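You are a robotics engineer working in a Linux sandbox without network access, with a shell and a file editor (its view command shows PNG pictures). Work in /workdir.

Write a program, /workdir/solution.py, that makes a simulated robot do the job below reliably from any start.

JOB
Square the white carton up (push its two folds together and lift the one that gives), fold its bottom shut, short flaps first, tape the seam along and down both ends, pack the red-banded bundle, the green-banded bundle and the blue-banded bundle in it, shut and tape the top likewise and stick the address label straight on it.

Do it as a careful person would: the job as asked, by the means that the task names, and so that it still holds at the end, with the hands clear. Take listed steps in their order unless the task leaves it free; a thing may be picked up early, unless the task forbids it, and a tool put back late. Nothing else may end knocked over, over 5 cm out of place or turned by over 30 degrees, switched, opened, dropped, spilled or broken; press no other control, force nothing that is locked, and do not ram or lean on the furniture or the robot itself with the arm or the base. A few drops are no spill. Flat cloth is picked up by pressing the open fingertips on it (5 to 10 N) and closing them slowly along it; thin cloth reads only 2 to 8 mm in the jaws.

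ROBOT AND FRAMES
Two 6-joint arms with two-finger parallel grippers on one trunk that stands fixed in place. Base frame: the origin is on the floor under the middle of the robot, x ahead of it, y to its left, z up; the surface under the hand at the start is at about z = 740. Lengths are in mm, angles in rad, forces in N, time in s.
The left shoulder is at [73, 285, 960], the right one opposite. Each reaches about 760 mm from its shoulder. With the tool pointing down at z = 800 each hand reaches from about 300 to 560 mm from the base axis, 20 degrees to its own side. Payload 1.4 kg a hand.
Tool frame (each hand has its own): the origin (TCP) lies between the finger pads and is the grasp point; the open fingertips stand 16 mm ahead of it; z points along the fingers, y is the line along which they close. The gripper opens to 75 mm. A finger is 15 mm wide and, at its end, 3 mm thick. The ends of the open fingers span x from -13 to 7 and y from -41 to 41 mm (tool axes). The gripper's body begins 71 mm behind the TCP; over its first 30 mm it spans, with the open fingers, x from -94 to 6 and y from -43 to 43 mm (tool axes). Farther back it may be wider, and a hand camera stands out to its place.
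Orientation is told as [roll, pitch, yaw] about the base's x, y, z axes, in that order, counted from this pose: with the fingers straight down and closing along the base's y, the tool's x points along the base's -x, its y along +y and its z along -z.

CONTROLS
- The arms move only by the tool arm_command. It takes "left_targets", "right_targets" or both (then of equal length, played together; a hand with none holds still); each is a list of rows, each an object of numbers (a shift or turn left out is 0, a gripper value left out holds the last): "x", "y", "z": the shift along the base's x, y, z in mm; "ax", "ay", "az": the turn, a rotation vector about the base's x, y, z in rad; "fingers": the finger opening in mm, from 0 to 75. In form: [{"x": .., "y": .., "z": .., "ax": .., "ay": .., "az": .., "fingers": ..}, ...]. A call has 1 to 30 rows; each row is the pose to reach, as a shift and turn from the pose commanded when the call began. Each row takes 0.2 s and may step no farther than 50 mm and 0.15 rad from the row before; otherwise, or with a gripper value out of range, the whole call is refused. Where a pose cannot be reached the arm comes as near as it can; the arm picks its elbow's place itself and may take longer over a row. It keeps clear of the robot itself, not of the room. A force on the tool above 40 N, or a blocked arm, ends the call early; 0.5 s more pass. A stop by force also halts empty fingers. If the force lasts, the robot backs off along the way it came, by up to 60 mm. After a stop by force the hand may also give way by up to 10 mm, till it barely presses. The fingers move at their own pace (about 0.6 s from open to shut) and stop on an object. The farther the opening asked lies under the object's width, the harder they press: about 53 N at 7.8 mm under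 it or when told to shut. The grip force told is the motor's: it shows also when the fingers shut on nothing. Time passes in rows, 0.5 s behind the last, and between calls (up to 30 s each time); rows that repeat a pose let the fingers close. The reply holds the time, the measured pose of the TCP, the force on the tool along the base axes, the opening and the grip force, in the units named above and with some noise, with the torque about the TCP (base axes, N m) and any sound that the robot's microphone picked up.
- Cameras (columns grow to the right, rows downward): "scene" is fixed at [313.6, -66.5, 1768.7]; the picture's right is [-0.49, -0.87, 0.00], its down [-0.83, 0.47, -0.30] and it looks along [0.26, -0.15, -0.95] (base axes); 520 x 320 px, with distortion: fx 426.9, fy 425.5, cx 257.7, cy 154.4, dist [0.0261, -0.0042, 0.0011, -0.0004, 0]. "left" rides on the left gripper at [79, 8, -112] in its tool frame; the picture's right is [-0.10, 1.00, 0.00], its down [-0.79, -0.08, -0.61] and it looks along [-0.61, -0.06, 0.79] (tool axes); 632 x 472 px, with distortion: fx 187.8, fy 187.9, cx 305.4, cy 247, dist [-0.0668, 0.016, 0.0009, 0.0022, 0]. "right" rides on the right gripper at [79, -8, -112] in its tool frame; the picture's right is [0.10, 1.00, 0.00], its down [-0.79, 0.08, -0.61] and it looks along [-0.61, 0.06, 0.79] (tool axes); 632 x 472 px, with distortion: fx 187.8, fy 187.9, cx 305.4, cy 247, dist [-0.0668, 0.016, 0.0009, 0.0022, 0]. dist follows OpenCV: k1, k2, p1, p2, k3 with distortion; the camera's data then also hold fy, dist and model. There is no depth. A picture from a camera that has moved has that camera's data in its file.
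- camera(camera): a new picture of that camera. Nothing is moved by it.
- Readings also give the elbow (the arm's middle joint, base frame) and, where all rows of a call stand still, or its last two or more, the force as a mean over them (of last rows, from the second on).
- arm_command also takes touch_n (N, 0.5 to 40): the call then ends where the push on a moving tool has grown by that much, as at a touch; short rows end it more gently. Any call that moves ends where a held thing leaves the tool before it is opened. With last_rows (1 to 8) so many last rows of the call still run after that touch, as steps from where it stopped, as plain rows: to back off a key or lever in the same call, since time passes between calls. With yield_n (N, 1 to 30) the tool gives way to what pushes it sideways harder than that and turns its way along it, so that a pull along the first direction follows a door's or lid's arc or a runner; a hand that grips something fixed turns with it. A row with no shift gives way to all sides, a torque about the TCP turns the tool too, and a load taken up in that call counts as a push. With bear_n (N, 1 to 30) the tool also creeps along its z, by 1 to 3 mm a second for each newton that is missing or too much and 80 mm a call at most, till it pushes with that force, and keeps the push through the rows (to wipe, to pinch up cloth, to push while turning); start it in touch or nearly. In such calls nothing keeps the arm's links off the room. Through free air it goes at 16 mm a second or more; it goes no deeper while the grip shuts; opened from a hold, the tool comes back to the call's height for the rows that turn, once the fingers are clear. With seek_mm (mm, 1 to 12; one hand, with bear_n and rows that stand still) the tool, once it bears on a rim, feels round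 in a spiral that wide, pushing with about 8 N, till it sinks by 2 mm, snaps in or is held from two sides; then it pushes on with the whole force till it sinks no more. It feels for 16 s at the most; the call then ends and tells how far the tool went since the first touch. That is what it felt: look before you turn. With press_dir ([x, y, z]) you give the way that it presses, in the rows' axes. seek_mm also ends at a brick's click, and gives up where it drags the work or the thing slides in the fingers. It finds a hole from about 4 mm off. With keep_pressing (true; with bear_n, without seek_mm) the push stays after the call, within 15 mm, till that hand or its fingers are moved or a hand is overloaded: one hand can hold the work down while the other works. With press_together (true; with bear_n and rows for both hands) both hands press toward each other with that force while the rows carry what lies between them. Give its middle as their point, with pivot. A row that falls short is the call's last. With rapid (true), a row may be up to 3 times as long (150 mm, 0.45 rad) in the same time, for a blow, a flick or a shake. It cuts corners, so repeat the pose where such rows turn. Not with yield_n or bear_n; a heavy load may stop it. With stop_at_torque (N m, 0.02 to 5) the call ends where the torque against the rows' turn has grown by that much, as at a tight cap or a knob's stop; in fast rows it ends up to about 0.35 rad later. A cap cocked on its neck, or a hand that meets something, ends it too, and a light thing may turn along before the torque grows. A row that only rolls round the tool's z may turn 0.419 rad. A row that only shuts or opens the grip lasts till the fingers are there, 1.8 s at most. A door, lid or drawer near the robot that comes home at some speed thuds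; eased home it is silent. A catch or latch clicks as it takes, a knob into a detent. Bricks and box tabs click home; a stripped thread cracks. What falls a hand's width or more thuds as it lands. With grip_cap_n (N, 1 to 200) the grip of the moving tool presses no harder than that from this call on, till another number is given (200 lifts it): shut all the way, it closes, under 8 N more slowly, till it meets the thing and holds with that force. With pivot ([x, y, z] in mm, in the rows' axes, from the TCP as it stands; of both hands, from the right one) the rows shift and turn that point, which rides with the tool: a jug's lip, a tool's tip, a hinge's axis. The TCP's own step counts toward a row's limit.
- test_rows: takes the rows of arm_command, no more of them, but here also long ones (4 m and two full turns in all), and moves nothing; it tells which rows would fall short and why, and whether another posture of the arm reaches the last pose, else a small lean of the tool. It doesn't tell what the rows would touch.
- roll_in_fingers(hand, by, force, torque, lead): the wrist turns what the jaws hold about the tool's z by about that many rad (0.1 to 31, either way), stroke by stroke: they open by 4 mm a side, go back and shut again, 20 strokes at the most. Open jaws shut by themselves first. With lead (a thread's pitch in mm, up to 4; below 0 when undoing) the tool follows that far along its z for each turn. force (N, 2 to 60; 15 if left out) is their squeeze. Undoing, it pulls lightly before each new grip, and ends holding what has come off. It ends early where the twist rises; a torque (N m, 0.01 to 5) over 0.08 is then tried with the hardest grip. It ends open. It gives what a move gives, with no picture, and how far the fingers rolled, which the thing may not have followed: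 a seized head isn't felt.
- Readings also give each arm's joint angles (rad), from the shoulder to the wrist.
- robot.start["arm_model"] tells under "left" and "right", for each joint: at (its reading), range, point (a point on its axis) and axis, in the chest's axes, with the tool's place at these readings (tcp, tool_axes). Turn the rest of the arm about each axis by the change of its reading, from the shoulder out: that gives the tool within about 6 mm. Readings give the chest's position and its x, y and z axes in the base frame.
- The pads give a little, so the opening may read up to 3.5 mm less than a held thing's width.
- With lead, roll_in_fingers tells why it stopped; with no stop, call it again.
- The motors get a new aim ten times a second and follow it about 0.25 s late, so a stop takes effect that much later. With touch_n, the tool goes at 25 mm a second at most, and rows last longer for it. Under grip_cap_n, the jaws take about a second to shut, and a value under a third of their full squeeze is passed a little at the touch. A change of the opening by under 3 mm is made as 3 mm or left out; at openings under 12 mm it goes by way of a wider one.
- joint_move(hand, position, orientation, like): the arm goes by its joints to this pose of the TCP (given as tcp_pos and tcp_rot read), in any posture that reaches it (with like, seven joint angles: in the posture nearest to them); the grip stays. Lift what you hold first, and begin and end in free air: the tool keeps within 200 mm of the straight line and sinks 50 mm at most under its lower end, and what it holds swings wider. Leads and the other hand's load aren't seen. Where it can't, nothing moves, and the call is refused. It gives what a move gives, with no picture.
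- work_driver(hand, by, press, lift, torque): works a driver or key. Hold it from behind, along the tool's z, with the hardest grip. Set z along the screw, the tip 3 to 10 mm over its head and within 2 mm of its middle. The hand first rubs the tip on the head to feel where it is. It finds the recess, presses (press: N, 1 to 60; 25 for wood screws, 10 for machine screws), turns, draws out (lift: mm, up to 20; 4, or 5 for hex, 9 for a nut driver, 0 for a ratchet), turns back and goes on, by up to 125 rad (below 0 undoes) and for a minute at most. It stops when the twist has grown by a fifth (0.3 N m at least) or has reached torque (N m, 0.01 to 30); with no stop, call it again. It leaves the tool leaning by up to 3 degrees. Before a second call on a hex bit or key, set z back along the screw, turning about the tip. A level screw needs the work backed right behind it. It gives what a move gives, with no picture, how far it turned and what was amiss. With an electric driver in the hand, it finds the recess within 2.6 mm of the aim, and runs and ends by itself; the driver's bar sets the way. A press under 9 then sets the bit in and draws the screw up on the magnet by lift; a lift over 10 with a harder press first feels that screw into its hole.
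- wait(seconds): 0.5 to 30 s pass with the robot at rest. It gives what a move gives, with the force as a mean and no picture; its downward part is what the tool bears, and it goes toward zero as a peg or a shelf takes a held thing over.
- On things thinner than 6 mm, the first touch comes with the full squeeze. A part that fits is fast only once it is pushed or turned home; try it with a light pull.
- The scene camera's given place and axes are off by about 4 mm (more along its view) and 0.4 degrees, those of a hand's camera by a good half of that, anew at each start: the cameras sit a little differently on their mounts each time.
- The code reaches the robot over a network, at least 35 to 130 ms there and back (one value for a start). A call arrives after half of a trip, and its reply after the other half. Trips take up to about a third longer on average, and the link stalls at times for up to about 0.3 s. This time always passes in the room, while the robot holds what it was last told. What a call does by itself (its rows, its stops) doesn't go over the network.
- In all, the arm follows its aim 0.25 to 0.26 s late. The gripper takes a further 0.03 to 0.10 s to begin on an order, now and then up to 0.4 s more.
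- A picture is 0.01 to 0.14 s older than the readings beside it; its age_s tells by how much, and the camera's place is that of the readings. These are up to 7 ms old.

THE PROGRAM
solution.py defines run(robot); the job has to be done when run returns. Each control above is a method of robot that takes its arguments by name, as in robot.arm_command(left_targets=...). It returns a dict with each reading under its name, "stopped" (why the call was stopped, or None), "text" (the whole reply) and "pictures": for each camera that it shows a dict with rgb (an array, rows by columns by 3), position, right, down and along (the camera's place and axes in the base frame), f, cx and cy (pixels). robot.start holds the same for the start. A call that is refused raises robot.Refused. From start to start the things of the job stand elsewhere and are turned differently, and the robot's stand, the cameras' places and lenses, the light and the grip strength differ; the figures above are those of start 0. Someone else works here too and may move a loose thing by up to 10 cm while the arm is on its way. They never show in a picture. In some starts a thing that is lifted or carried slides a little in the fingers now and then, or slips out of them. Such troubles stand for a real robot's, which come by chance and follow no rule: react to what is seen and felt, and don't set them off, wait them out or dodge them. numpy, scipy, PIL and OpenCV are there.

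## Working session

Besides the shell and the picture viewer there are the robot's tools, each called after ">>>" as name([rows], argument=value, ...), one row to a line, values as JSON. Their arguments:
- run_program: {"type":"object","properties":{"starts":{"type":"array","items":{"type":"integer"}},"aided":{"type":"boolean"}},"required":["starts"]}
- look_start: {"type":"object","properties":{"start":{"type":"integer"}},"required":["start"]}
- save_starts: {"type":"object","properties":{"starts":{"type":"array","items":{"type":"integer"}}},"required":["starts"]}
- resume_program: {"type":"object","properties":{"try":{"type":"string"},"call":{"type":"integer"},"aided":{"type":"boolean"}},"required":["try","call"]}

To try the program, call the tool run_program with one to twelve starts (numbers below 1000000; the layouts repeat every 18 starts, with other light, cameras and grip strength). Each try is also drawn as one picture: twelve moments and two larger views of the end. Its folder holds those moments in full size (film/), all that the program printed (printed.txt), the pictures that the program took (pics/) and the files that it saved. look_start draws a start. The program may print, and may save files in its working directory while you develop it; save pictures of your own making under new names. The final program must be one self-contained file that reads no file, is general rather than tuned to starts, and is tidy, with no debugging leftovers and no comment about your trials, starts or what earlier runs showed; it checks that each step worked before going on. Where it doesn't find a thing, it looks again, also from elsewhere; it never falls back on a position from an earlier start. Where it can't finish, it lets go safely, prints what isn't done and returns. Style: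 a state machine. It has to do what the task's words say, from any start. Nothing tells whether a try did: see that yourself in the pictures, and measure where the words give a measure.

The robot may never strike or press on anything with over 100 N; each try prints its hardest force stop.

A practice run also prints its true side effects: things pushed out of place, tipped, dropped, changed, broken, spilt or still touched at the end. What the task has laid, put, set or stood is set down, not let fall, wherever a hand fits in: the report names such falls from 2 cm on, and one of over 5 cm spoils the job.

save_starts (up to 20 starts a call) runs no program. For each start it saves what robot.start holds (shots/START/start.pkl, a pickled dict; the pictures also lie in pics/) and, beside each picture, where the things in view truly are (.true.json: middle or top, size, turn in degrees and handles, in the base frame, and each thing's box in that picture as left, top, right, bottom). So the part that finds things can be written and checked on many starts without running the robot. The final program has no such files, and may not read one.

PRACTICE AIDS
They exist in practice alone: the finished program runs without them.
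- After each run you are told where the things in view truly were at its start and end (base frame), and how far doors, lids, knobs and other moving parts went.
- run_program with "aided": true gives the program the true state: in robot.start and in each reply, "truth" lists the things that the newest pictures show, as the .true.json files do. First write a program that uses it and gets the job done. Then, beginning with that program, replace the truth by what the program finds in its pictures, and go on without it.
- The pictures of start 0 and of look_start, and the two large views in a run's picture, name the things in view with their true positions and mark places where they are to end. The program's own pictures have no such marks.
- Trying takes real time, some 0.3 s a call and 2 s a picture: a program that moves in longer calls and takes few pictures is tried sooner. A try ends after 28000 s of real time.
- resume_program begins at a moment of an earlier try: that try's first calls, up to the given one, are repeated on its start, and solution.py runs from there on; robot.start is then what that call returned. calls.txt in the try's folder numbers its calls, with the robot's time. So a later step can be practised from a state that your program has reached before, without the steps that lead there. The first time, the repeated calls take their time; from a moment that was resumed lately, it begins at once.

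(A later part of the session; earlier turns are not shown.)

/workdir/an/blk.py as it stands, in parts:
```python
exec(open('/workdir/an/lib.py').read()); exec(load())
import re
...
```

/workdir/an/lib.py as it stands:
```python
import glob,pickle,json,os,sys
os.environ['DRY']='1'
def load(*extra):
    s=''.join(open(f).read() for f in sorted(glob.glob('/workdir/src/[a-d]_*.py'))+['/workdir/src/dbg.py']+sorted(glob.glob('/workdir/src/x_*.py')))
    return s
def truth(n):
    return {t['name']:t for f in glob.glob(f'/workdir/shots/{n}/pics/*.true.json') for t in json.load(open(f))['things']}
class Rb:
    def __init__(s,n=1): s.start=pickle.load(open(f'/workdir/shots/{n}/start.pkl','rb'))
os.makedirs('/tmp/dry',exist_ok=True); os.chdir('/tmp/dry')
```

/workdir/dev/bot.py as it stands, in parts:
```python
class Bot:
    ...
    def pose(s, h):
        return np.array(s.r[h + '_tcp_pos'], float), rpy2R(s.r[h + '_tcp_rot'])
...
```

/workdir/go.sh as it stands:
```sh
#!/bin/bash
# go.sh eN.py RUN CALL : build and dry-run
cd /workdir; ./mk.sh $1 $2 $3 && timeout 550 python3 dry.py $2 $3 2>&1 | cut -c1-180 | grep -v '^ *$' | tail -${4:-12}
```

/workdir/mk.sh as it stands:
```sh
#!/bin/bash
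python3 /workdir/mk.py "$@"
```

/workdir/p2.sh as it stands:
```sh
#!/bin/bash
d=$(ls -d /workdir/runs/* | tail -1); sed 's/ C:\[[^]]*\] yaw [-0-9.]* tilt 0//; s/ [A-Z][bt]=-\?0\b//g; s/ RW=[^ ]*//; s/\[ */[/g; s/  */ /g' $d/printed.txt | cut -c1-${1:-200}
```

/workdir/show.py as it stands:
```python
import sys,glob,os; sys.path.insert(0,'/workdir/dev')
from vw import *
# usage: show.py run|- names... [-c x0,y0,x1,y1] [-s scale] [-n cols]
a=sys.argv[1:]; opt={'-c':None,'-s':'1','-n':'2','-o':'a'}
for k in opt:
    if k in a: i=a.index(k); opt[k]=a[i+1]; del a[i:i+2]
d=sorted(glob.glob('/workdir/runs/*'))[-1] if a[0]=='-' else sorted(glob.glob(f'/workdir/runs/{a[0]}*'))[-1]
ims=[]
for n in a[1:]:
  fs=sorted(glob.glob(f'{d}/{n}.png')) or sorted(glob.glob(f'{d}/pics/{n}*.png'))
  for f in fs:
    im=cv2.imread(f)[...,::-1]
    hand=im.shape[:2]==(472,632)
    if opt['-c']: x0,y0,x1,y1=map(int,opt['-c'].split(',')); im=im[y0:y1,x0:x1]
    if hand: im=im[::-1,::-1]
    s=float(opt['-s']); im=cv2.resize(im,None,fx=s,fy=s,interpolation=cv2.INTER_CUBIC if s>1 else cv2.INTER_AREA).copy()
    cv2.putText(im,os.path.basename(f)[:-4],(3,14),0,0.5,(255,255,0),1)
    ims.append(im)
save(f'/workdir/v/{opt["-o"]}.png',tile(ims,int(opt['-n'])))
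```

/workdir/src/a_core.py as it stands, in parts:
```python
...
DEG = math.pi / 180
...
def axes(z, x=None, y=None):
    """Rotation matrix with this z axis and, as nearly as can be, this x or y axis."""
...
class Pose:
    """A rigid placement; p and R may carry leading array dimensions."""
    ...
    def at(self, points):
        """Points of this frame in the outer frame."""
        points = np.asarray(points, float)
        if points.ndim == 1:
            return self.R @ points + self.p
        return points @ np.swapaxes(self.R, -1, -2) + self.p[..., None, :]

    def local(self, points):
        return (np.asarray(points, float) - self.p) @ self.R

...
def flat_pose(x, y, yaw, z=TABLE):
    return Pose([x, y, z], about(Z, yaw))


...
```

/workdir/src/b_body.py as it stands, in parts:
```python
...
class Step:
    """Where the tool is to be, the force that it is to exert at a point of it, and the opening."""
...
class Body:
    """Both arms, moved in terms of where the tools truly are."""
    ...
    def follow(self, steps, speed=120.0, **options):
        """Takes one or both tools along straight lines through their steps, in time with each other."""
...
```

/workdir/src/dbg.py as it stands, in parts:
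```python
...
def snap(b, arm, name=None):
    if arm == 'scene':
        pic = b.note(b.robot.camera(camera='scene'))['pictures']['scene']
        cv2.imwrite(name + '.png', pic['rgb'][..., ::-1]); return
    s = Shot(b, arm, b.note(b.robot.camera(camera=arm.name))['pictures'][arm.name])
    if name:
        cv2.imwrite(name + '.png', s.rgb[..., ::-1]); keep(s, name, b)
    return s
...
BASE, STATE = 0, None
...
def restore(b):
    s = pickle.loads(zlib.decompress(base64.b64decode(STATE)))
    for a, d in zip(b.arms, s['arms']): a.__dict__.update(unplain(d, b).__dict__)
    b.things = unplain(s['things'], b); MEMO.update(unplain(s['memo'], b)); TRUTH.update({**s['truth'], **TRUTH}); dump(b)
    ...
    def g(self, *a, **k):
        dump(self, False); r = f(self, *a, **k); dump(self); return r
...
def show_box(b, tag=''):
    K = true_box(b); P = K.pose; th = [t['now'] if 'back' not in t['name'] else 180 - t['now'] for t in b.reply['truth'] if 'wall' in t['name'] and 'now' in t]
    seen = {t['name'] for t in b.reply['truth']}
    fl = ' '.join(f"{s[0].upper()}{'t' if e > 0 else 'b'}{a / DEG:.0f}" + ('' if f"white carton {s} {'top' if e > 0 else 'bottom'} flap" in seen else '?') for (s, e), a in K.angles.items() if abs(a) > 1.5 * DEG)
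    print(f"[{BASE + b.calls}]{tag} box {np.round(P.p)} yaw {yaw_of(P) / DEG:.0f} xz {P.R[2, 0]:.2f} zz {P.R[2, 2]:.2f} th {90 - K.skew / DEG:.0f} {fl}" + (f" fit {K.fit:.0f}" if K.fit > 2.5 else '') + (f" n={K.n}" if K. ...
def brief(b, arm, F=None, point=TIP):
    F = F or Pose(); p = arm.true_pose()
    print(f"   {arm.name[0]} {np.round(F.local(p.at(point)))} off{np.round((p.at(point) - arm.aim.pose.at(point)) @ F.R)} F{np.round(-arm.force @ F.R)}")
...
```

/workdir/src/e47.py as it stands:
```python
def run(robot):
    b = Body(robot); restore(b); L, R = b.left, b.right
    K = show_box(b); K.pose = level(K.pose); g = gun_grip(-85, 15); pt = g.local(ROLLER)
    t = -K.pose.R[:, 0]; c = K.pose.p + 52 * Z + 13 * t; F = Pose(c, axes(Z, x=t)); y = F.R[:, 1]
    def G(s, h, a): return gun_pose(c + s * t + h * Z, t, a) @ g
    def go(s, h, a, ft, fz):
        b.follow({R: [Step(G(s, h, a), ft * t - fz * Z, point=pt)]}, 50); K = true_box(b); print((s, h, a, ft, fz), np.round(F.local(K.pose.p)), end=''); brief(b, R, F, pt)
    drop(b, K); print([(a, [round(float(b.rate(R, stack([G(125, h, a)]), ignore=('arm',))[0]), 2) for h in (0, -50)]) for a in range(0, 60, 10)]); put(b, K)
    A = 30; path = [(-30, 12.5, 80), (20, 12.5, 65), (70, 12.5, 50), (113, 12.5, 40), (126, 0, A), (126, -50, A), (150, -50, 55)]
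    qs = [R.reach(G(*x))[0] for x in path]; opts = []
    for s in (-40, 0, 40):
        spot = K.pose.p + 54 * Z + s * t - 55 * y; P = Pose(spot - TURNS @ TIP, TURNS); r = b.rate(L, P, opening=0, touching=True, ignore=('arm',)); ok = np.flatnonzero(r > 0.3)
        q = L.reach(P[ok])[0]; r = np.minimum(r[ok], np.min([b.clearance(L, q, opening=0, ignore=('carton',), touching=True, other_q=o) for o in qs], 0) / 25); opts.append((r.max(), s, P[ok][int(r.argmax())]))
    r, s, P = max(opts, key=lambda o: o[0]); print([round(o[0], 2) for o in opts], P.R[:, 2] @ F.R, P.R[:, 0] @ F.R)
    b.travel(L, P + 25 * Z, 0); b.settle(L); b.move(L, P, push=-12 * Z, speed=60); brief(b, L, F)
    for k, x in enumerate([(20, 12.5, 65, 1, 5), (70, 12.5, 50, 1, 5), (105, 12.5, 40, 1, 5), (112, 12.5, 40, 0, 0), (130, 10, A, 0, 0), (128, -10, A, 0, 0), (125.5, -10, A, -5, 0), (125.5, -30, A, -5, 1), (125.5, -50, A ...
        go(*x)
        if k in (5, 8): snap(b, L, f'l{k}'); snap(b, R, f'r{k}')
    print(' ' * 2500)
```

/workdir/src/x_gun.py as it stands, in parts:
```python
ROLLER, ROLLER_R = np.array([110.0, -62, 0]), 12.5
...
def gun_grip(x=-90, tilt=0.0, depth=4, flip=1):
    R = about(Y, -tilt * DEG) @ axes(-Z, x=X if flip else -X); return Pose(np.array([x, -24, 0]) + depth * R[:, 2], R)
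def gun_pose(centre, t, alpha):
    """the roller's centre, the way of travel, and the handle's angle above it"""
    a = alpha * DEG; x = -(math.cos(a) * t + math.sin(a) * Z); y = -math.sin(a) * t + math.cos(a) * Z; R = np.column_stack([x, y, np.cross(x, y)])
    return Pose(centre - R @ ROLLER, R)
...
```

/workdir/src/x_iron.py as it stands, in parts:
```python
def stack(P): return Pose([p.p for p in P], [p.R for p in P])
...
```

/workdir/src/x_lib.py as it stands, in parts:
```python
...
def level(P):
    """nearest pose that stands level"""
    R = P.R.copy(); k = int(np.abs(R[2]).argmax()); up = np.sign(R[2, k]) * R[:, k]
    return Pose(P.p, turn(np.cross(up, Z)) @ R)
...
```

>>> resume_program(try="058_start1", call=240, aided=true)

```text
start 1: the program ran to its end; ended at 493 s after 18 calls; force stops 0; side effects: order carton back bottom is still touched; order gun is still touched; picture: runs/059_start1/film.png
truly, at the start (base frame, mm): red-banded bundle middle [689.0, 39.0, 757.0], turned 144.0 degrees; white carton inside top [359.0, -190.0, 818.0], turned -107.0 degrees; green-banded bundle middle [497.0, -15.0, 757.0], turned 33.0 degrees; blue-banded bundle middle [592.0, -75.0, 757.0], turned -135.0 degrees; address label middle [763.0, -82.0, 815.0], turned -155.0 degrees; white carton left bottom flap middle [331.0, -145.0, 748.0], turned to 0.0 degrees (shut 90.0, open 0.0); white carton front bottom flap middle [317.0, -177.0, 742.0], turned to 0.0 degrees (shut 90.0, open 0.0); white carton left wall middle [412.0, -169.0, 748.0], turned to 2.0 degrees (shut 90.0, open 0.0); white carton back bottom flap middle [274.0, -321.0, 751.0], turned to 0.0 degrees (shut 90.0, open 0.0); white carton back wall middle [359.0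, -346.0, 751.0], turned to 178.0 degrees (shut 90.0, open 0.0); white carton left top flap middle [494.0, -193.0, 748.0], turned to 0.0 degrees (shut 90.0, open 0.0); white carton front top flap middle [487.0, -228.0, 742.0], turned to 0.0 degrees (shut 90.0, open 0.0); white carton back top flap middle [444.0, -372.0, 751.0], turned to 0.0 degrees (shut 90.0, open 0.0); red tape gun middle [199.0, -571.0, 769.0], turned -15.0 degrees; carton leaflet middle [647.0, -493.0, 873.0], turned -129.0 degrees
truly, at the end (base frame, mm): white carton middle [391.0, -198.0, 866.0], turned -44.0 degrees; red-banded bundle middle [722.0, 73.0, 757.0], turned 138.0 degrees; white carton inside top [445.0, -143.0, 911.0], turned -44.0 degrees; green-banded bundle middle [615.0, 103.0, 757.0], turned 42.0 degrees; blue-banded bundle middle [664.0, 22.0, 757.0], turned -132.0 degrees; address label middle [763.0, -82.0, 815.0], turned -155.0 degrees; white carton back bottom flap middle [476.0, -120.0, 917.0], turned to 89.9 degrees (shut 90.0, open 0.0); white carton left bottom flap middle [393.0, -95.0, 913.0], turned to 90.0 degrees (shut 90.0, open 0.0); white carton back wall middle [503.0, -92.0, 866.0], turned to 92.6 degrees (shut 90.0, open 0.0); red tape gun middle [291.0, -18.0, 1020.0], turned -49.0 degrees; white carton left wall middle [367.0, -67.0, 866.0], turned to 87.4 degrees (shut 90.0, open 0.0); white carton front bottom flap middle [418.0, -171.0, 917.0], turned to 90.3 degrees (shut 90.0, open 0.0); white carton right bottom flap middle [501.0, -195.0, 913.0], turned to 90.0 degrees (shut 90.0, open 0.0); white carton back top flap middle [502.0, -93.0, 778.0], turned to 1.2 degrees (shut 90.0, open 0.0); white carton left top flap middle [367.0, -68.0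, 781.0], turned to 1.1 degrees (shut 90.0, open 0.0); label feeder middle [774.0, -106.0, 777.0], turned -155.0 degrees
truly, parts that move: white carton left bottom flap turns from 90 (shut) to 0 (open) degrees: 0 at the start, 0 to 90 on the way, 90 at the end; white carton front bottom flap turns from 90 (shut) to 0 (open) degrees: 0 at the start, 0 to 90.3 on the way, 90.3 at the end; white carton left wall turns from 90 (shut) to 0 (open) degrees: 2 at the start, 2 to 87.4 on the way, 87.4 at the end; white carton back bottom flap turns from 90 (shut) to 0 (open) degrees: 0 at the start, 0 to 90 on the way, 89.9 at the end; white carton back wall turns from 90 (shut) to 0 (open) degrees: 178 at the start, 92.6 to 178 on the way, 92.6 at the end; white carton left top flap turns from 90 (shut) to 0 (open) degrees: 0 at the start, 0 to 1.2 on the way, 1.1 at the end; white carton front top flap turns from 90 (shut) to 0 (open) degrees: 0 at the start, 0 to 3.7 on the way, 2.7 at the end; white carton back top flap turns from 90 (shut) to 0 (open) degrees: 0 at the start, 0 to 1.5 on the way, 1.2 at the end
```

```bash
cd /workdir && ./p2.sh 120 | cut -c1-110 | tail -n +4; python3 show.py - l5 r5 l8 r8 -s 0.85
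```

```text
 l [29. -57. 0.] off[2. -2. -2.] F[4. 4. -12.]
(20, 12.5, 65, 1, 5) [-13. 0. -52.] r [28. -0. 10.] off[8. -0. -2.] F[-0. 1. -1.]
(70, 12.5, 50, 1, 5) [-13. 0. -52.] r [81. 1. 9.] off[11. 1. -4.] F[1. 1. -2.]
(105, 12.5, 40, 1, 5) [-13. 0. -52.] r [127. 2. -15.] off[22. 2. -27.] F[1. -0. 4.]
(112, 12.5, 40, 0, 0) [-13. 0. -52.] r [112. 1. 10.] off[-0. 1. -2.] F[0. -0. 6.]
(130, 10, 30, 0, 0) [-13. 0. -52.] r [131. 1. 11.] off[1. 1. 1.] F[1. -1. 2.]
(128, -10, 30, 0, 0) [-13. 0. -52.] r [131. -0. -5.] off[3. -0. 5.] F[-1. 1. 3.]
(125.5, -10, 30, -5, 0) [-13. 0. -52.] r [94. 21. 7.] off[-32. 21. 17.] F[-0. 2. 3.]
(125.5, -30, 30, -5, 1) [-13. 0. -52.] r [81. 28. 6.] off[-44. 28. 36.] F[-2. 3. -1.]
(125.5, -50, 30, -5, 1) [-13. 0. -52.] r [74. 28. 6.] off[-52. 28. 56.] F[-1. 1. -6.]
 
```

View /workdir/v/a.png

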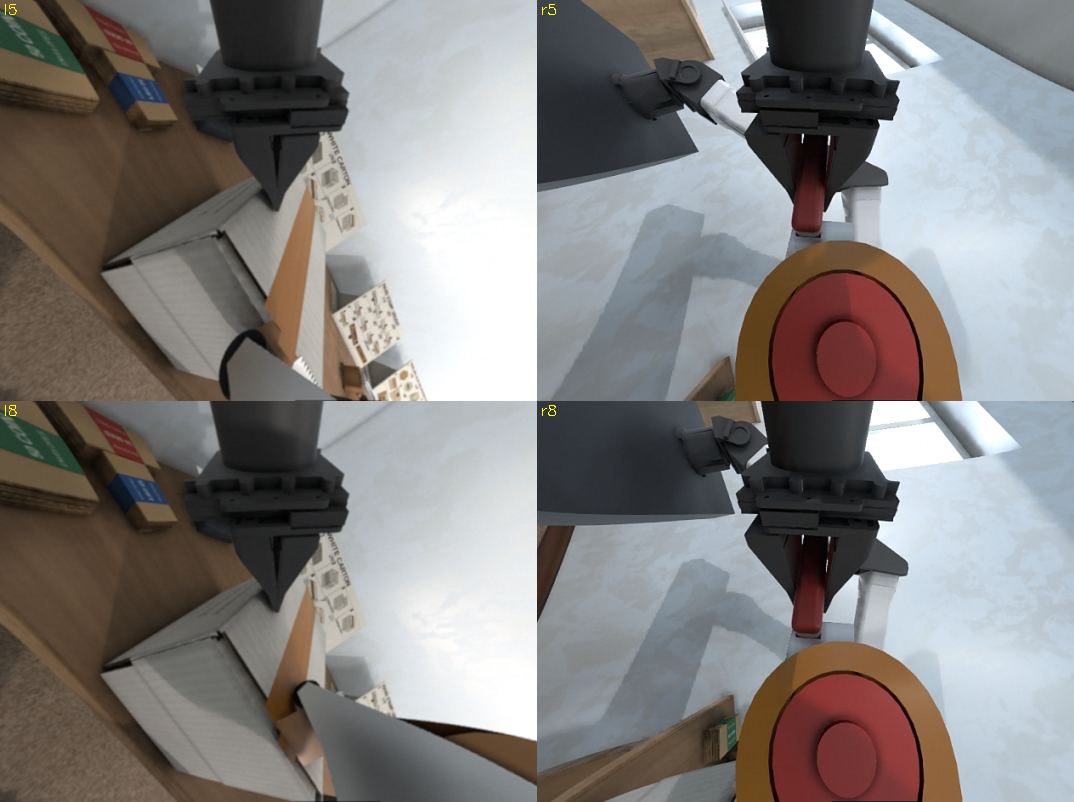

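```bash
cd /workdir && python3 - <<'E'
s=open('src/e47.py').read()
i=s.index("    for k, x in enumerate([(20")
s=s[:i]+'''    for k, x in enumerate([(20, 12.5, 65, 0, 5), (70, 12.5, 50, 0, 5), (85, 12.5, 45, 0, 3), (130, 14, A, 0, 0), (132, -30, A, 0, 0), (122, -30, A, -3, 0), (122, -30, A, -5.5, 0), (122, -52, A, -5.5, 1), (122, -52, 45, -4, 0), (122, -52, 58, -4, 0), (122, -62, 58, -3, 1), (150, -62, 58, 0, 0), (180, -40, 58, 0, 0)]):
        print(k, BASE + b.calls + 1, end=' '); go(*x)
        if k in (4, 7, 8, 9, 10, 12): snap(b, L, f'l{k}')
    print(' ' * 2500)
'''
open('src/e47.py','w').write(s)
E
./go.sh e47.py 058 240 1
```

```text
state of call 237
12 261 (180, -40, 58, 0, 0) [-13.  -0. -52.]   r [174. -23.  -4.] off[ -6. -23.  36.] F[ 2. -0. -1.]
```

>>> resume_program(try="058_start1", call=240, aided=true)

```text
start 1: the program ran to its end; ended at 500 s after 24 calls; force stops 0; side effects: order carton back bottom is still touched; order gun is still touched; picture: runs/060_start1/film.png
truly, at the start (base frame, mm): red-banded bundle middle [689.0, 39.0, 757.0], turned 144.0 degrees; white carton inside top [359.0, -190.0, 818.0], turned -107.0 degrees; green-banded bundle middle [497.0, -15.0, 757.0], turned 33.0 degrees; blue-banded bundle middle [592.0, -75.0, 757.0], turned -135.0 degrees; address label middle [763.0, -82.0, 815.0], turned -155.0 degrees; white carton left bottom flap middle [331.0, -145.0, 748.0], turned to 0.0 degrees (shut 90.0, open 0.0); white carton front bottom flap middle [317.0, -177.0, 742.0], turned to 0.0 degrees (shut 90.0, open 0.0); white carton left wall middle [412.0, -169.0, 748.0], turned to 2.0 degrees (shut 90.0, open 0.0); white carton back bottom flap middle [274.0, -321.0, 751.0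], turned to 0.0 degrees (shut 90.0, open 0.0); white carton back wall middle [359.0, -346.0, 751.0], turned to 178.0 degrees (shut 90.0, open 0.0); white carton left top flap middle [494.0, -193.0, 748.0], turned to 0.0 degrees (shut 90.0, open 0.0); white carton front top flap middle [487.0, -228.0, 742.0], turned to 0.0 degrees (shut 90.0, open 0.0); white carton back top flap middle [444.0, -372.0, 751.0], turned to 0.0 degrees (shut 90.0, open 0.0); red tape gun middle [199.0, -571.0, 769.0], turned -15.0 degrees; carton leaflet middle [647.0, -493.0, 873.0], turned -129.0 degrees
truly, at the end (base frame, mm): white carton middle [400.0, -202.0, 866.0], turned -42.0 degrees; red-banded bundle middle [722.0, 73.0, 757.0], turned 138.0 degrees; white carton inside top [451.0, -145.0, 911.0], turned -42.0 degrees; green-banded bundle middle [615.0, 103.0, 757.0], turned 42.0 degrees; blue-banded bundle middle [664.0, 22.0, 757.0], turned -132.0 degrees; address label middle [763.0, -82.0, 815.0], turned -155.0 degrees; white carton back bottom flap middle [481.0, -121.0, 917.0], turned to 89.9 degrees (shut 90.0, open 0.0); white carton left bottom flap middle [397.0, -99.0, 913.0], turned to 89.9 degrees (shut 90.0, open 0.0); white carton back wall middle [507.0, -92.0, 866.0], turned to 92.6 degrees (shut 90.0, open 0.0); red tape gun middle [289.0, 4.0, 1029.0], turned -41.0 degrees; white carton left wall middle [370.0, -73.0, 866.0], turned to 87.4 degrees (shut 90.0, open 0.0); white carton front bottom flap middle [425.0, -174.0, 917.0], turned to 90.2 degrees (shut 90.0, open 0.0); white carton right bottom flap middle [509.0, -195.0, 913.0], turned to 89.9 degrees (shut 90.0, open 0.0); white carton back top flap middle [506.0, -93.0, 778.0], turned to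 1.1 degrees (shut 90.0, open 0.0); white carton left top flap middle [370.0, -73.0, 781.0], turned to 1.1 degrees (shut 90.0, open 0.0); label feeder middle [774.0, -106.0, 777.0], turned -155.0 degrees
truly, parts that move: white carton left bottom flap turns from 90 (shut) to 0 (open) degrees: 0 at the start, 0 to 90 on the way, 89.9 at the end; white carton front bottom flap turns from 90 (shut) to 0 (open) degrees: 0 at the start, 0 to 90.3 on the way, 90.2 at the end; white carton left wall turns from 90 (shut) to 0 (open) degrees: 2 at the start, 2 to 87.4 on the way, 87.4 at the end; white carton back bottom flap turns from 90 (shut) to 0 (open) degrees: 0 at the start, 0 to 89.9 on the way, 89.9 at the end; white carton back wall turns from 90 (shut) to 0 (open) degrees: 178 at the start, 92.6 to 178 on the way, 92.6 at the end; white carton left top flap turns from 90 (shut) to 0 (open) degrees: 0 at the start, 0 to 1.2 on the way, 1.1 at the end; white carton front top flap turns from 90 (shut) to 0 (open) degrees: 0 at the start, 0 to 3 on the way, 2.9 at the end; white carton back top flap turns from 90 (shut) to 0 (open) degrees: 0 at the start, 0 to 1.5 on the way, 1.1 at the end
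```

```bash
cd /workdir && ./p2.sh 120 | cut -c1-110 | tail -n +5; python3 show.py - l4 l7 l8 l9 l10 l12 -c 200,0,520,260 -s 1.25 -n 3
```

```text
0 246 (20, 12.5, 65, 0, 5) [-13. 0. -52.] r [19. 3. 9.] off[-1. 3. -3.] F[1. 1. -2.]
1 247 (70, 12.5, 50, 0, 5) [-13. 0. -52.] r [72. 6. 8.] off[2. 6. -4.] F[-0. -0. -1.]
2 248 (85, 12.5, 45, 0, 3) [-13. 0. -52.] r [87. 3. 8.] off[2. 3. -5.] F[1. 2. 0.]
3 249 (130, 14, 30, 0, 0) [-13. 0. -52.] r [129. 2. 13.] off[-1. 2. -1.] F[1. 0. 6.]
4 250 (132, -30, 30, 0, 0) [-13. 0. -52.] r [133. -2. -27.] off[1. -2. 3.] F[-1. 1. 2.]
5 252 (122, -30, 30, -3, 0) [-14. -0. -52.] r [119. 5. -25.] off[-3. 5. 5.] F[-5. 1. 8.]
6 253 (122, -30, 30, -5.5, 0) [-19. -2. -52.] r [114. 7. -25.] off[-8. 7. 5.] F[-5. 1. 8.]
7 254 (122, -52, 30, -5.5, 1) [-19. -2. -52.] r [114. 6. -45.] off[-8. 6. 7.] F[-5. -1. 1.]
8 256 (122, -52, 45, -4, 0) [-19. -2. -52.] r [115. 2. -48.] off[-7. 2. 4.] F[-4. -0. 5.]
9 258 (122, -52, 58, -4, 0) [-19. -2. -52.] r [118. -1. -48.] off[-4. -1. 4.] F[-5. 1. 4.]
10 260 (122, -62, 58, -3, 1) [-19. -2. -52.] r [118. 1. -57.] off[-4. 1. 5.] F[-2. 1. 2.]
11 262 (150, -62, 58, 0, 0) [-19. -2. -52.] r [150. 1. -61.] off[-0. 1. 1.] F[1. -2. 5.]
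12 263 (180, -40, 58, 0, 0) [-19. -2. -52.] r [180. -1. -37.] off[0. -1. 3.] F[1. -2. 6.]
 
```

View /workdir/v/a.png

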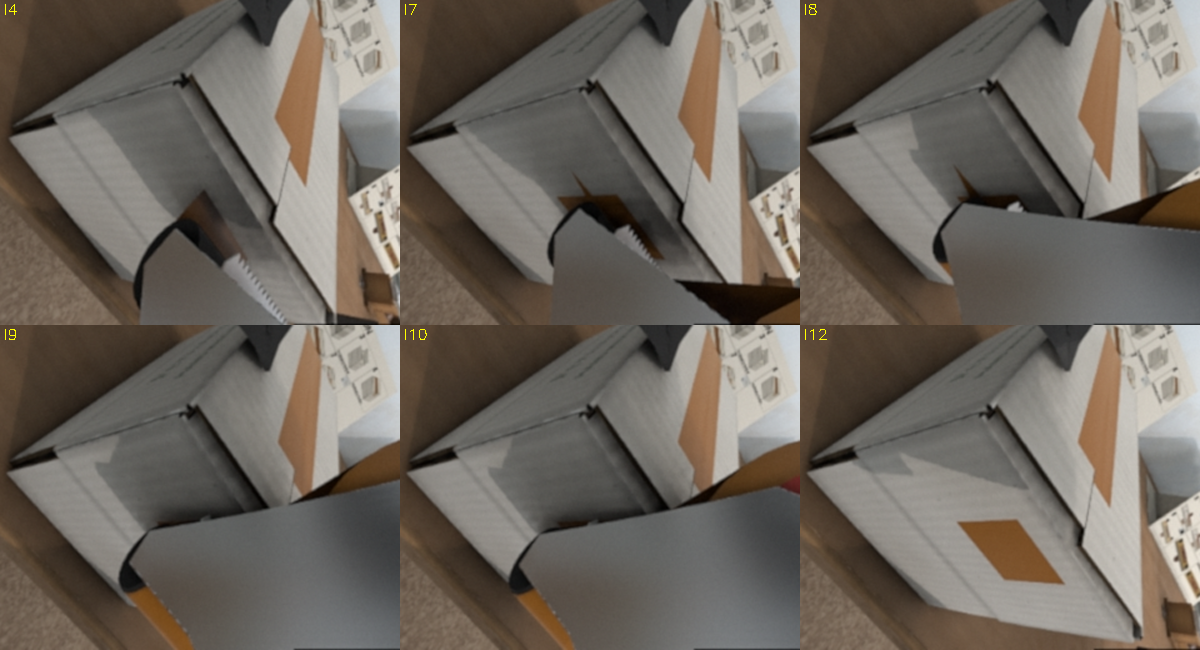

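```bash
cd /workdir && cat > src/e48.py <<'E'
def run(robot):
    b = Body(robot); restore(b); L, R = b.left, b.right
    K = show_box(b); K.pose = level(K.pose); g = gun_grip(-85, 15); pt = g.local(ROLLER)
    t = -K.pose.R[:, 0]; c = K.pose.p + 47.5 * Z + 8 * t; F = Pose(c, axes(Z, x=t)); y = F.R[:, 1]
    def G(s, h, a): return gun_pose(c + s * t + h * Z, t, a) @ g
    def go(s, h, a, ft, fz):
        b.follow({R: [Step(G(s, h, a), ft * t - fz * Z, point=pt)]}, 40); print((s, h, a, ft, fz), end=''); brief(b, R, F, pt)
    A = 18; arc = [(113 + 12.5 * math.sin(p), 12.5 * math.cos(p), A, -5 * math.sin(p), 5 * math.cos(p)) for p in np.radians([30, 60, 90])]
    for k, x in enumerate([(85, 12.5, 35, 0, 6), (105, 12.5, 22, 0, 6), (113, 12.5, A, 0, 5.5), *np.round(arc, 1).tolist(), (125.5, -20, A, -5.5, 1), (125.5, -45, A, -5.5, 1), (125.5, -45, A + 8, -5, 0), (125.5, -45, A + 16, -5, 0), (150, -45, A + 16, 0, 0)]):
        print(k, BASE + b.calls + 1, end=' '); go(*x)
        if k >= 2: snap(b, L, f'l{k:02}')
    print(' ' * 2500)
E
./go.sh e48.py 060 247 1
```

```text
state of call 247
10 266 (150, -45, 34, 0, 0)   r [143.  -1. -21.] off[-7. -1. 24.] F[-0. -0. -1.]
```

>>> resume_program(try="060_start1", call=247, aided=true)

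```text
start 1: the program ran to its end; ended at 501 s after 20 calls; force stops 0; side effects: order carton back bottom is still touched; order gun is still touched; picture: runs/061_start1/film.png
truly, at the start (base frame, mm): red-banded bundle middle [689.0, 39.0, 757.0], turned 144.0 degrees; white carton inside top [359.0, -190.0, 818.0], turned -107.0 degrees; green-banded bundle middle [497.0, -15.0, 757.0], turned 33.0 degrees; blue-banded bundle middle [592.0, -75.0, 757.0], turned -135.0 degrees; address label middle [763.0, -82.0, 815.0], turned -155.0 degrees; white carton left bottom flap middle [331.0, -145.0, 748.0], turned to 0.0 degrees (shut 90.0, open 0.0); white carton front bottom flap middle [317.0, -177.0, 742.0], turned to 0.0 degrees (shut 90.0, open 0.0); white carton left wall middle [412.0, -169.0, 748.0], turned to 2.0 degrees (shut 90.0, open 0.0); white carton back bottom flap middle [274.0, -321.0, 751.0], turned to 0.0 degrees (shut 90.0, open 0.0); white carton back wall middle [359.0, -346.0, 751.0], turned to 178.0 degrees (shut 90.0, open 0.0); white carton left top flap middle [494.0, -193.0, 748.0], turned to 0.0 degrees (shut 90.0, open 0.0); white carton front top flap middle [487.0, -228.0, 742.0], turned to 0.0 degrees (shut 90.0, open 0.0); white carton back top flap middle [444.0, -372.0, 751.0], turned to 0.0 degrees (shut 90.0, open 0.0); red tape gun middle [199.0, -571.0, 769.0], turned -15.0 degrees; carton leaflet middle [647.0, -493.0, 873.0], turned -129.0 degrees
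truly, at the end (base frame, mm): white carton middle [391.0, -198.0, 866.0], turned -44.0 degrees; red-banded bundle middle [722.0, 73.0, 757.0], turned 138.0 degrees; white carton inside top [445.0, -143.0, 911.0], turned -44.0 degrees; green-banded bundle middle [615.0, 103.0, 757.0], turned 42.0 degrees; blue-banded bundle middle [664.0, 22.0, 757.0], turned -132.0 degrees; address label middle [763.0, -82.0, 815.0], turned -155.0 degrees; white carton back bottom flap middle [476.0, -120.0, 917.0], turned to 89.9 degrees (shut 90.0, open 0.0); white carton left bottom flap middle [393.0, -95.0, 913.0], turned to 90.0 degrees (shut 90.0, open 0.0); white carton back wall middle [503.0, -92.0, 866.0], turned to 92.6 degrees (shut 90.0, open 0.0); red tape gun middle [276.0, 9.0, 1026.0], turned -44.0 degrees; white carton left wall middle [367.0, -67.0, 866.0], turned to 87.4 degrees (shut 90.0, open 0.0); white carton front bottom flap middle [418.0, -171.0, 917.0], turned to 90.3 degrees (shut 90.0, open 0.0); white carton right bottom flap middle [501.0, -195.0, 913.0], turned to 90.0 degrees (shut 90.0, open 0.0); white carton back top flap middle [502.0, -93.0, 778.0], turned to 1.1 degrees (shut 90.0, open 0.0); white carton left top flap middle [367.0, -68.0, 781.0], turned to 1.1 degrees (shut 90.0, open 0.0); label feeder middle [774.0, -106.0, 777.0], turned -155.0 degrees
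truly, parts that move: white carton left bottom flap turns from 90 (shut) to 0 (open) degrees: 0 at the start, 0 to 90 on the way, 90 at the end; white carton front bottom flap turns from 90 (shut) to 0 (open) degrees: 0 at the start, 0 to 90.3 on the way, 90.3 at the end; white carton left wall turns from 90 (shut) to 0 (open) degrees: 2 at the start, 2 to 87.4 on the way, 87.4 at the end; white carton back bottom flap turns from 90 (shut) to 0 (open) degrees: 0 at the start, 0 to 89.9 on the way, 89.9 at the end; white carton back wall turns from 90 (shut) to 0 (open) degrees: 178 at the start, 92.6 to 178 on the way, 92.6 at the end; white carton left top flap turns from 90 (shut) to 0 (open) degrees: 0 at the start, 0 to 1.2 on the way, 1.1 at the end; white carton front top flap turns from 90 (shut) to 0 (open) degrees: 0 at the start, 0 to 3 on the way, 2.9 at the end; white carton back top flap turns from 90 (shut) to 0 (open) degrees: 0 at the start, 0 to 1.5 on the way, 1.1 at the end
```

```bash
cd /workdir && ./p2.sh 120 | cut -c1-110 | tail -n +2; python3 show.py - 'l0[2-9]' l10 -c 200,0,480,200 -s 1.35 -n 3
```

```text
0 248 (85, 12.5, 35, 0, 6) r [83. 2. 11.] off[-2. 2. -1.] F[1. 0. -4.]
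1 249 (105, 12.5, 22, 0, 6) r [104. 1. 10.] off[-1. 1. -2.] F[0. 0. -2.]
2 250 (113, 12.5, 18, 0, 5.5) r [111. 1. 10.] off[-2. 1. -3.] F[1. -0. -1.]
3 252 (119.2, 10.8, 18.0, -2.5, 4.3) r [107. 10. 10.] off[-12. 10. -1.] F[1. -0. 1.]
4 254 (123.8, 6.3, 18.0, -4.3, 2.5) r [100. 23. 10.] off[-23. 23. 4.] F[2. -0. 2.]
5 256 (125.5, 0.0, 18.0, -5.0, 0.0) r [95. 28. 12.] off[-30. 28. 12.] F[3. -2. 4.]
6 258 (125.5, -20, 18, -5.5, 1) r [88. 30. 9.] off[-37. 30. 29.] F[-2. -0. -2.]
7 260 (125.5, -45, 18, -5.5, 1) r [83. 30. 9.] off[-42. 30. 54.] F[-2. -0. -6.]
8 262 (125.5, -45, 26, -5, 0) r [75. 33. 9.] off[-50. 33. 54.] F[-1. 1. -1.]
9 264 (125.5, -45, 34, -5, 0) r [66. 34. 9.] off[-60. 34. 54.] F[-2. 0. -3.]
10 266 (150, -45, 34, 0, 0) r [113. 13. 10.] off[-37. 13. 55.] F[1. -2. -6.]
 
```

View /workdir/v/a.png

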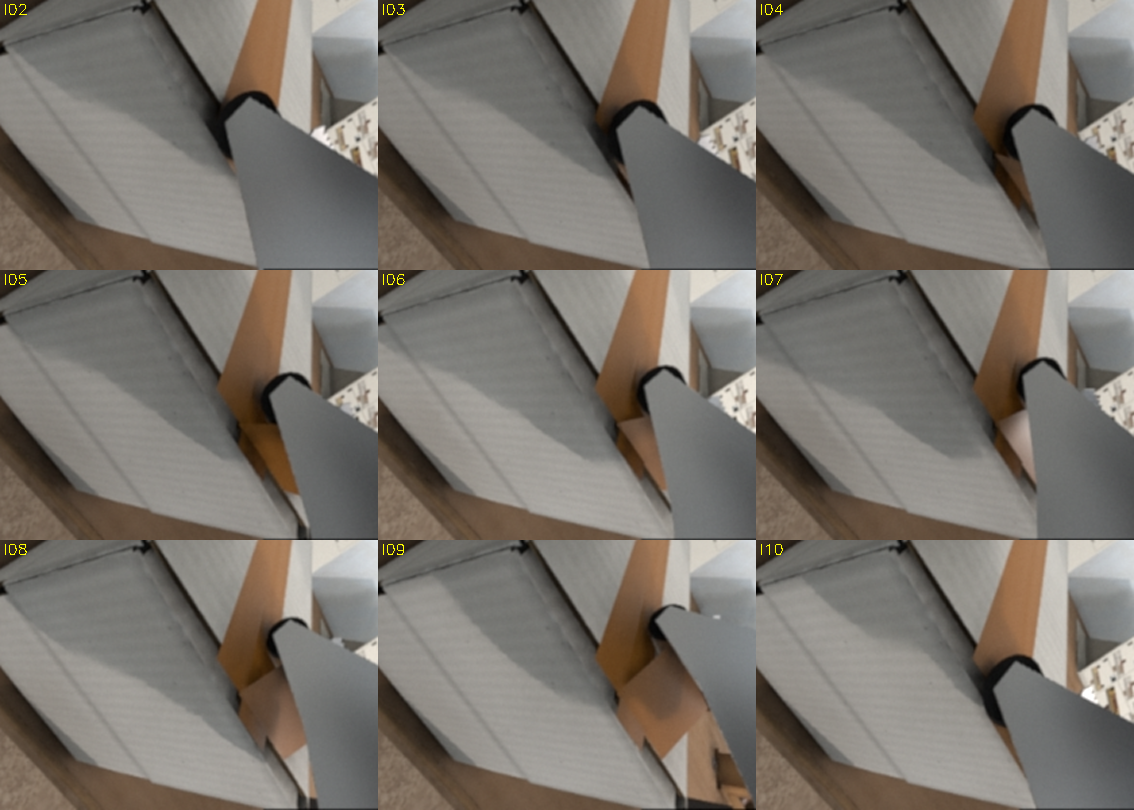

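```bash
cd /workdir && python3 - <<'E'
s=open('src/e48.py').read()
i=s.index("    A = 18;"); 
s=s[:i]+'''    A = 18
    for k, x in enumerate([(113, 13, A, 0, 0), (130, 10, A, 0, 0), (131, -8, A, 0, 0), (131, -22, A, 0, 0), (125.5, -22, A, -2.5, 0), (125.5, -22, A, -5.5, 0), (125.5, -48, A, -5.5, 1), (125.5, -48, A + 8, -5, 0), (125.5, -48, A + 16, -5, 0), (150, -48, A + 16, 0, 0)]):
        print(k, BASE + b.calls + 1, end=' '); go(*x)
        if k >= 1: snap(b, L, f'l{k:02}')
    print(' ' * 2500)
'''
open('src/e48.py','w').write(s)
E
./go.sh e48.py 061 250 1
```

```text
state of call 250
9 268 (150, -48, 34, 0, 0)   r [130.   2. -18.] off[-20.   2.  30.] F[ 1. -0. -1.]
```

>>> resume_program(try="061_start1", call=250, aided=true)

```text
start 1: the program ran to its end; ended at 503 s after 19 calls; force stops 0; side effects: order carton back bottom is still touched; order gun is still touched; picture: runs/062_start1/film.png
truly, at the start (base frame, mm): red-banded bundle middle [689.0, 39.0, 757.0], turned 144.0 degrees; white carton inside top [359.0, -190.0, 818.0], turned -107.0 degrees; green-banded bundle middle [497.0, -15.0, 757.0], turned 33.0 degrees; blue-banded bundle middle [592.0, -75.0, 757.0], turned -135.0 degrees; address label middle [763.0, -82.0, 815.0], turned -155.0 degrees; white carton left bottom flap middle [331.0, -145.0, 748.0], turned to 0.0 degrees (shut 90.0, open 0.0); white carton front bottom flap middle [317.0, -177.0, 742.0], turned to 0.0 degrees (shut 90.0, open 0.0); white carton left wall middle [412.0, -169.0, 748.0], turned to 2.0 degrees (shut 90.0, open 0.0); white carton back bottom flap middle [274.0, -321.0, 751.0], turned to 0.0 degrees (shut 90.0, open 0.0); white carton back wall middle [359.0,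 -346.0, 751.0], turned to 178.0 degrees (shut 90.0, open 0.0); white carton left top flap middle [494.0, -193.0, 748.0], turned to 0.0 degrees (shut 90.0, open 0.0); white carton front top flap middle [487.0, -228.0, 742.0], turned to 0.0 degrees (shut 90.0, open 0.0); white carton back top flap middle [444.0, -372.0, 751.0], turned to 0.0 degrees (shut 90.0, open 0.0); red tape gun middle [199.0, -571.0, 769.0], turned -15.0 degrees; carton leaflet middle [647.0, -493.0, 873.0], turned -129.0 degrees
truly, at the end (base frame, mm): white carton middle [399.0, -202.0, 866.0], turned -42.0 degrees; red-banded bundle middle [722.0, 73.0, 757.0], turned 138.0 degrees; white carton inside top [450.0, -145.0, 911.0], turned -42.0 degrees; green-banded bundle middle [615.0, 103.0, 757.0], turned 42.0 degrees; blue-banded bundle middle [664.0, 22.0, 757.0], turned -132.0 degrees; address label middle [763.0, -82.0, 815.0], turned -155.0 degrees; white carton back bottom flap middle [481.0, -121.0, 917.0], turned to 89.9 degrees (shut 90.0, open 0.0); white carton left bottom flap middle [397.0, -99.0, 913.0], turned to 89.9 degrees (shut 90.0, open 0.0); white carton back wall middle [506.0, -92.0, 866.0], turned to 92.6 degrees (shut 90.0, open 0.0); red tape gun middle [274.0, 16.0, 992.0], turned -43.0 degrees; white carton left wall middle [370.0, -72.0, 866.0], turned to 87.4 degrees (shut 90.0, open 0.0); white carton front bottom flap middle [424.0, -174.0, 917.0], turned to 90.3 degrees (shut 90.0, open 0.0); white carton right bottom flap middle [509.0, -195.0, 913.0], turned to 90.0 degrees (shut 90.0, open 0.0); white carton back top flap middle [506.0, -93.0, 778.0], turned to 1.1 degrees (shut 90.0, open 0.0); white carton left top flap middle [370.0, -73.0, 781.0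], turned to 1.1 degrees (shut 90.0, open 0.0); label feeder middle [774.0, -106.0, 777.0], turned -155.0 degrees
truly, parts that move: white carton left bottom flap turns from 90 (shut) to 0 (open) degrees: 0 at the start, 0 to 90 on the way, 89.9 at the end; white carton front bottom flap turns from 90 (shut) to 0 (open) degrees: 0 at the start, 0 to 90.3 on the way, 90.3 at the end; white carton left wall turns from 90 (shut) to 0 (open) degrees: 2 at the start, 2 to 87.4 on the way, 87.4 at the end; white carton back bottom flap turns from 90 (shut) to 0 (open) degrees: 0 at the start, 0 to 89.9 on the way, 89.9 at the end; white carton back wall turns from 90 (shut) to 0 (open) degrees: 178 at the start, 92.6 to 178 on the way, 92.6 at the end; white carton left top flap turns from 90 (shut) to 0 (open) degrees: 0 at the start, 0 to 1.1 on the way, 1.1 at the end; white carton front top flap turns from 90 (shut) to 0 (open) degrees: 0 at the start, 0 to 0 on the way, 0 at the end; white carton back top flap turns from 90 (shut) to 0 (open) degrees: 0 at the start, 0 to 1.2 on the way, 1.1 at the end
```

```bash
cd /workdir && ./p2.sh 120 | cut -c1-110 | tail -n +2; python3 show.py - 'l0[1-9]' -c 200,0,480,200 -s 1.35 -n 3
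```

```text
0 251 (113, 13, 18, 0, 0) r [112. 2. 12.] off[-1. 2. -1.] F[1. -1. 5.]
1 252 (130, 10, 18, 0, 0) r [128. 3. 11.] off[-2. 3. 1.] F[2. -2. 3.]
2 254 (131, -8, 18, 0, 0) r [131. 1. -5.] off[-0. 1. 3.] F[-0. 0. 3.]
3 256 (131, -22, 18, 0, 0) r [130. 2. -19.] off[-1. 2. 3.] F[-0. 1. 4.]
4 258 (125.5, -22, 18, -2.5, 0) r [125. 3. -20.] off[-1. 3. 2.] F[-4. -1. 4.]
5 260 (125.5, -22, 18, -5.5, 0) r [120. 5. -20.] off[-6. 5. 2.] F[-6. 1. 4.]
6 262 (125.5, -48, 18, -5.5, 1) r [120. 5. -47.] off[-5. 5. 1.] F[-4. 0. 2.]
7 264 (125.5, -48, 26, -5, 0) r [119. 6. -47.] off[-6. 6. 1.] F[-4. 1. 7.]
8 266 (125.5, -48, 34, -5, 0) r [120. 5. -45.] off[-5. 5. 3.] F[-5. 0. 6.]
9 268 (150, -48, 34, 0, 0) r [148. 1. -46.] off[-2. 1. 2.] F[1. 1. 5.]
 
```

View /workdir/v/a.png

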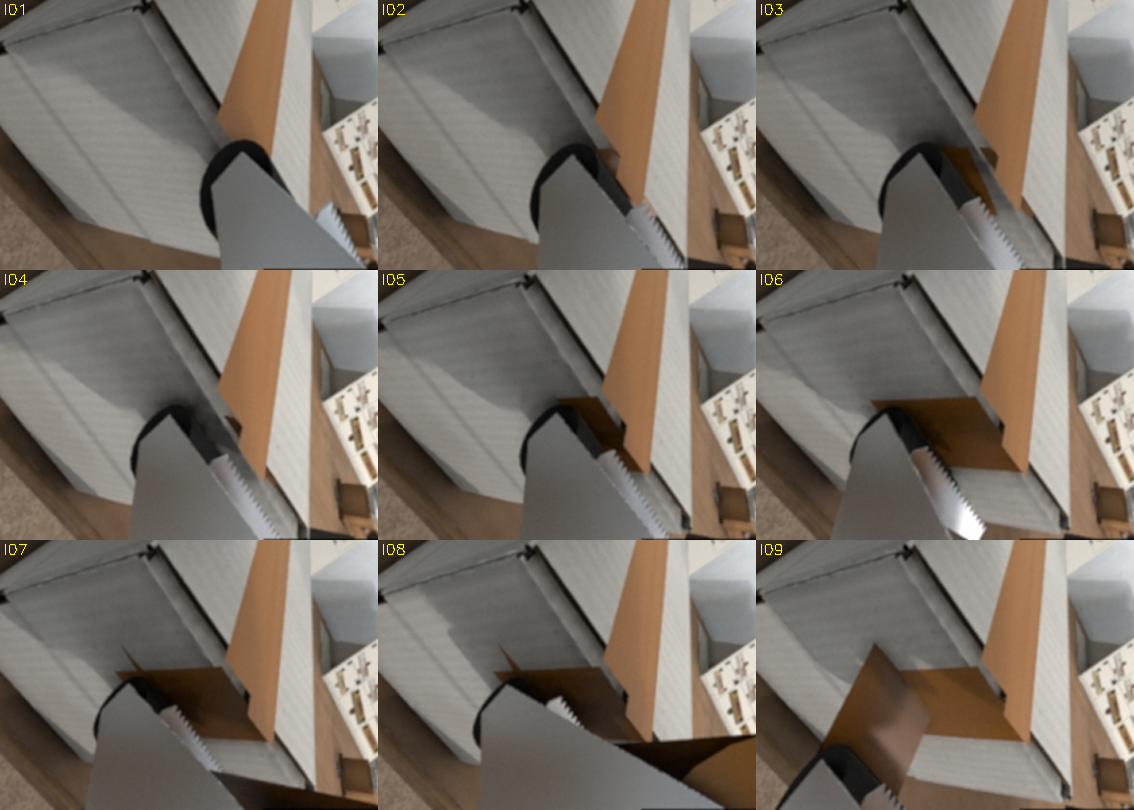

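```bash
cd /workdir && cat > an/maps.py <<'E'
exec(open('/workdir/an/lib.py').read()); exec(load())
ims=[]
for n in range(18):
    st=Rb(n).start; W=200; s=5.0
    xs=1000-np.arange(220)*s; ys=500-np.arange(260)*s; P=np.stack([*np.meshgrid(xs,ys,indexing='ij'),np.full((220,260),740.)],-1); im=np.zeros((220,260,3),np.uint8)
    for cam in ('left','right','scene'):
        p=st['pictures'][cam]; R=np.column_stack([p['right'],p['down'],p['along']]); l=(P-p['position'])@R; u,v=l[...,0]/l[...,2],l[...,1]/l[...,2]; r2=u*u+v*v; g=1+p['dist'][0]*r2+p['dist'][1]*r2*r2
        mx,my=(p['f']*u*g+p['cx']).astype(np.float32),(p['fy']*v*g+p['cy']).astype(np.float32); ok=(l[...,2]>0)&(mx>0)&(my>0)&(mx<p['rgb'].shape[1]-1)&(my<p['rgb'].shape[0]-1)
        im[ok]=cv2.remap(p['rgb'],mx,my,cv2.INTER_LINEAR)[ok]
    px=lambda q:(int((500-q[1])/s),int((1000-q[0])/s))
    for k,t in truth(n).items():
        if 'size' in t and 'centre' in t and 'white' not in k:
            F=flat_pose(*t['centre'][:2],t['yaw']*DEG); a,c=np.array(t['size'][:2])/2; cv2.polylines(im,[np.array([px(F.at([i*a,j*c,0])) for i,j in((1,1),(1,-1),(-1,-1),(-1,1))])],1,(0,255,255))
    for y in(300,-300): cv2.circle(im,px((60,y)),4,(255,0,0),-1)
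    cv2.drawMarker(im,px((500,-200)),(255,0,255),0,8); cv2.putText(im,str(n),(3,14),0,.5,(255,255,0)); ims.append(im)
cv2.imwrite('/workdir/v/a.png',np.vstack([np.hstack(ims[i:i+6]) for i in range(0,18,6)])[...,::-1])
E
python3 an/maps.py
```

```text
(no output)
```

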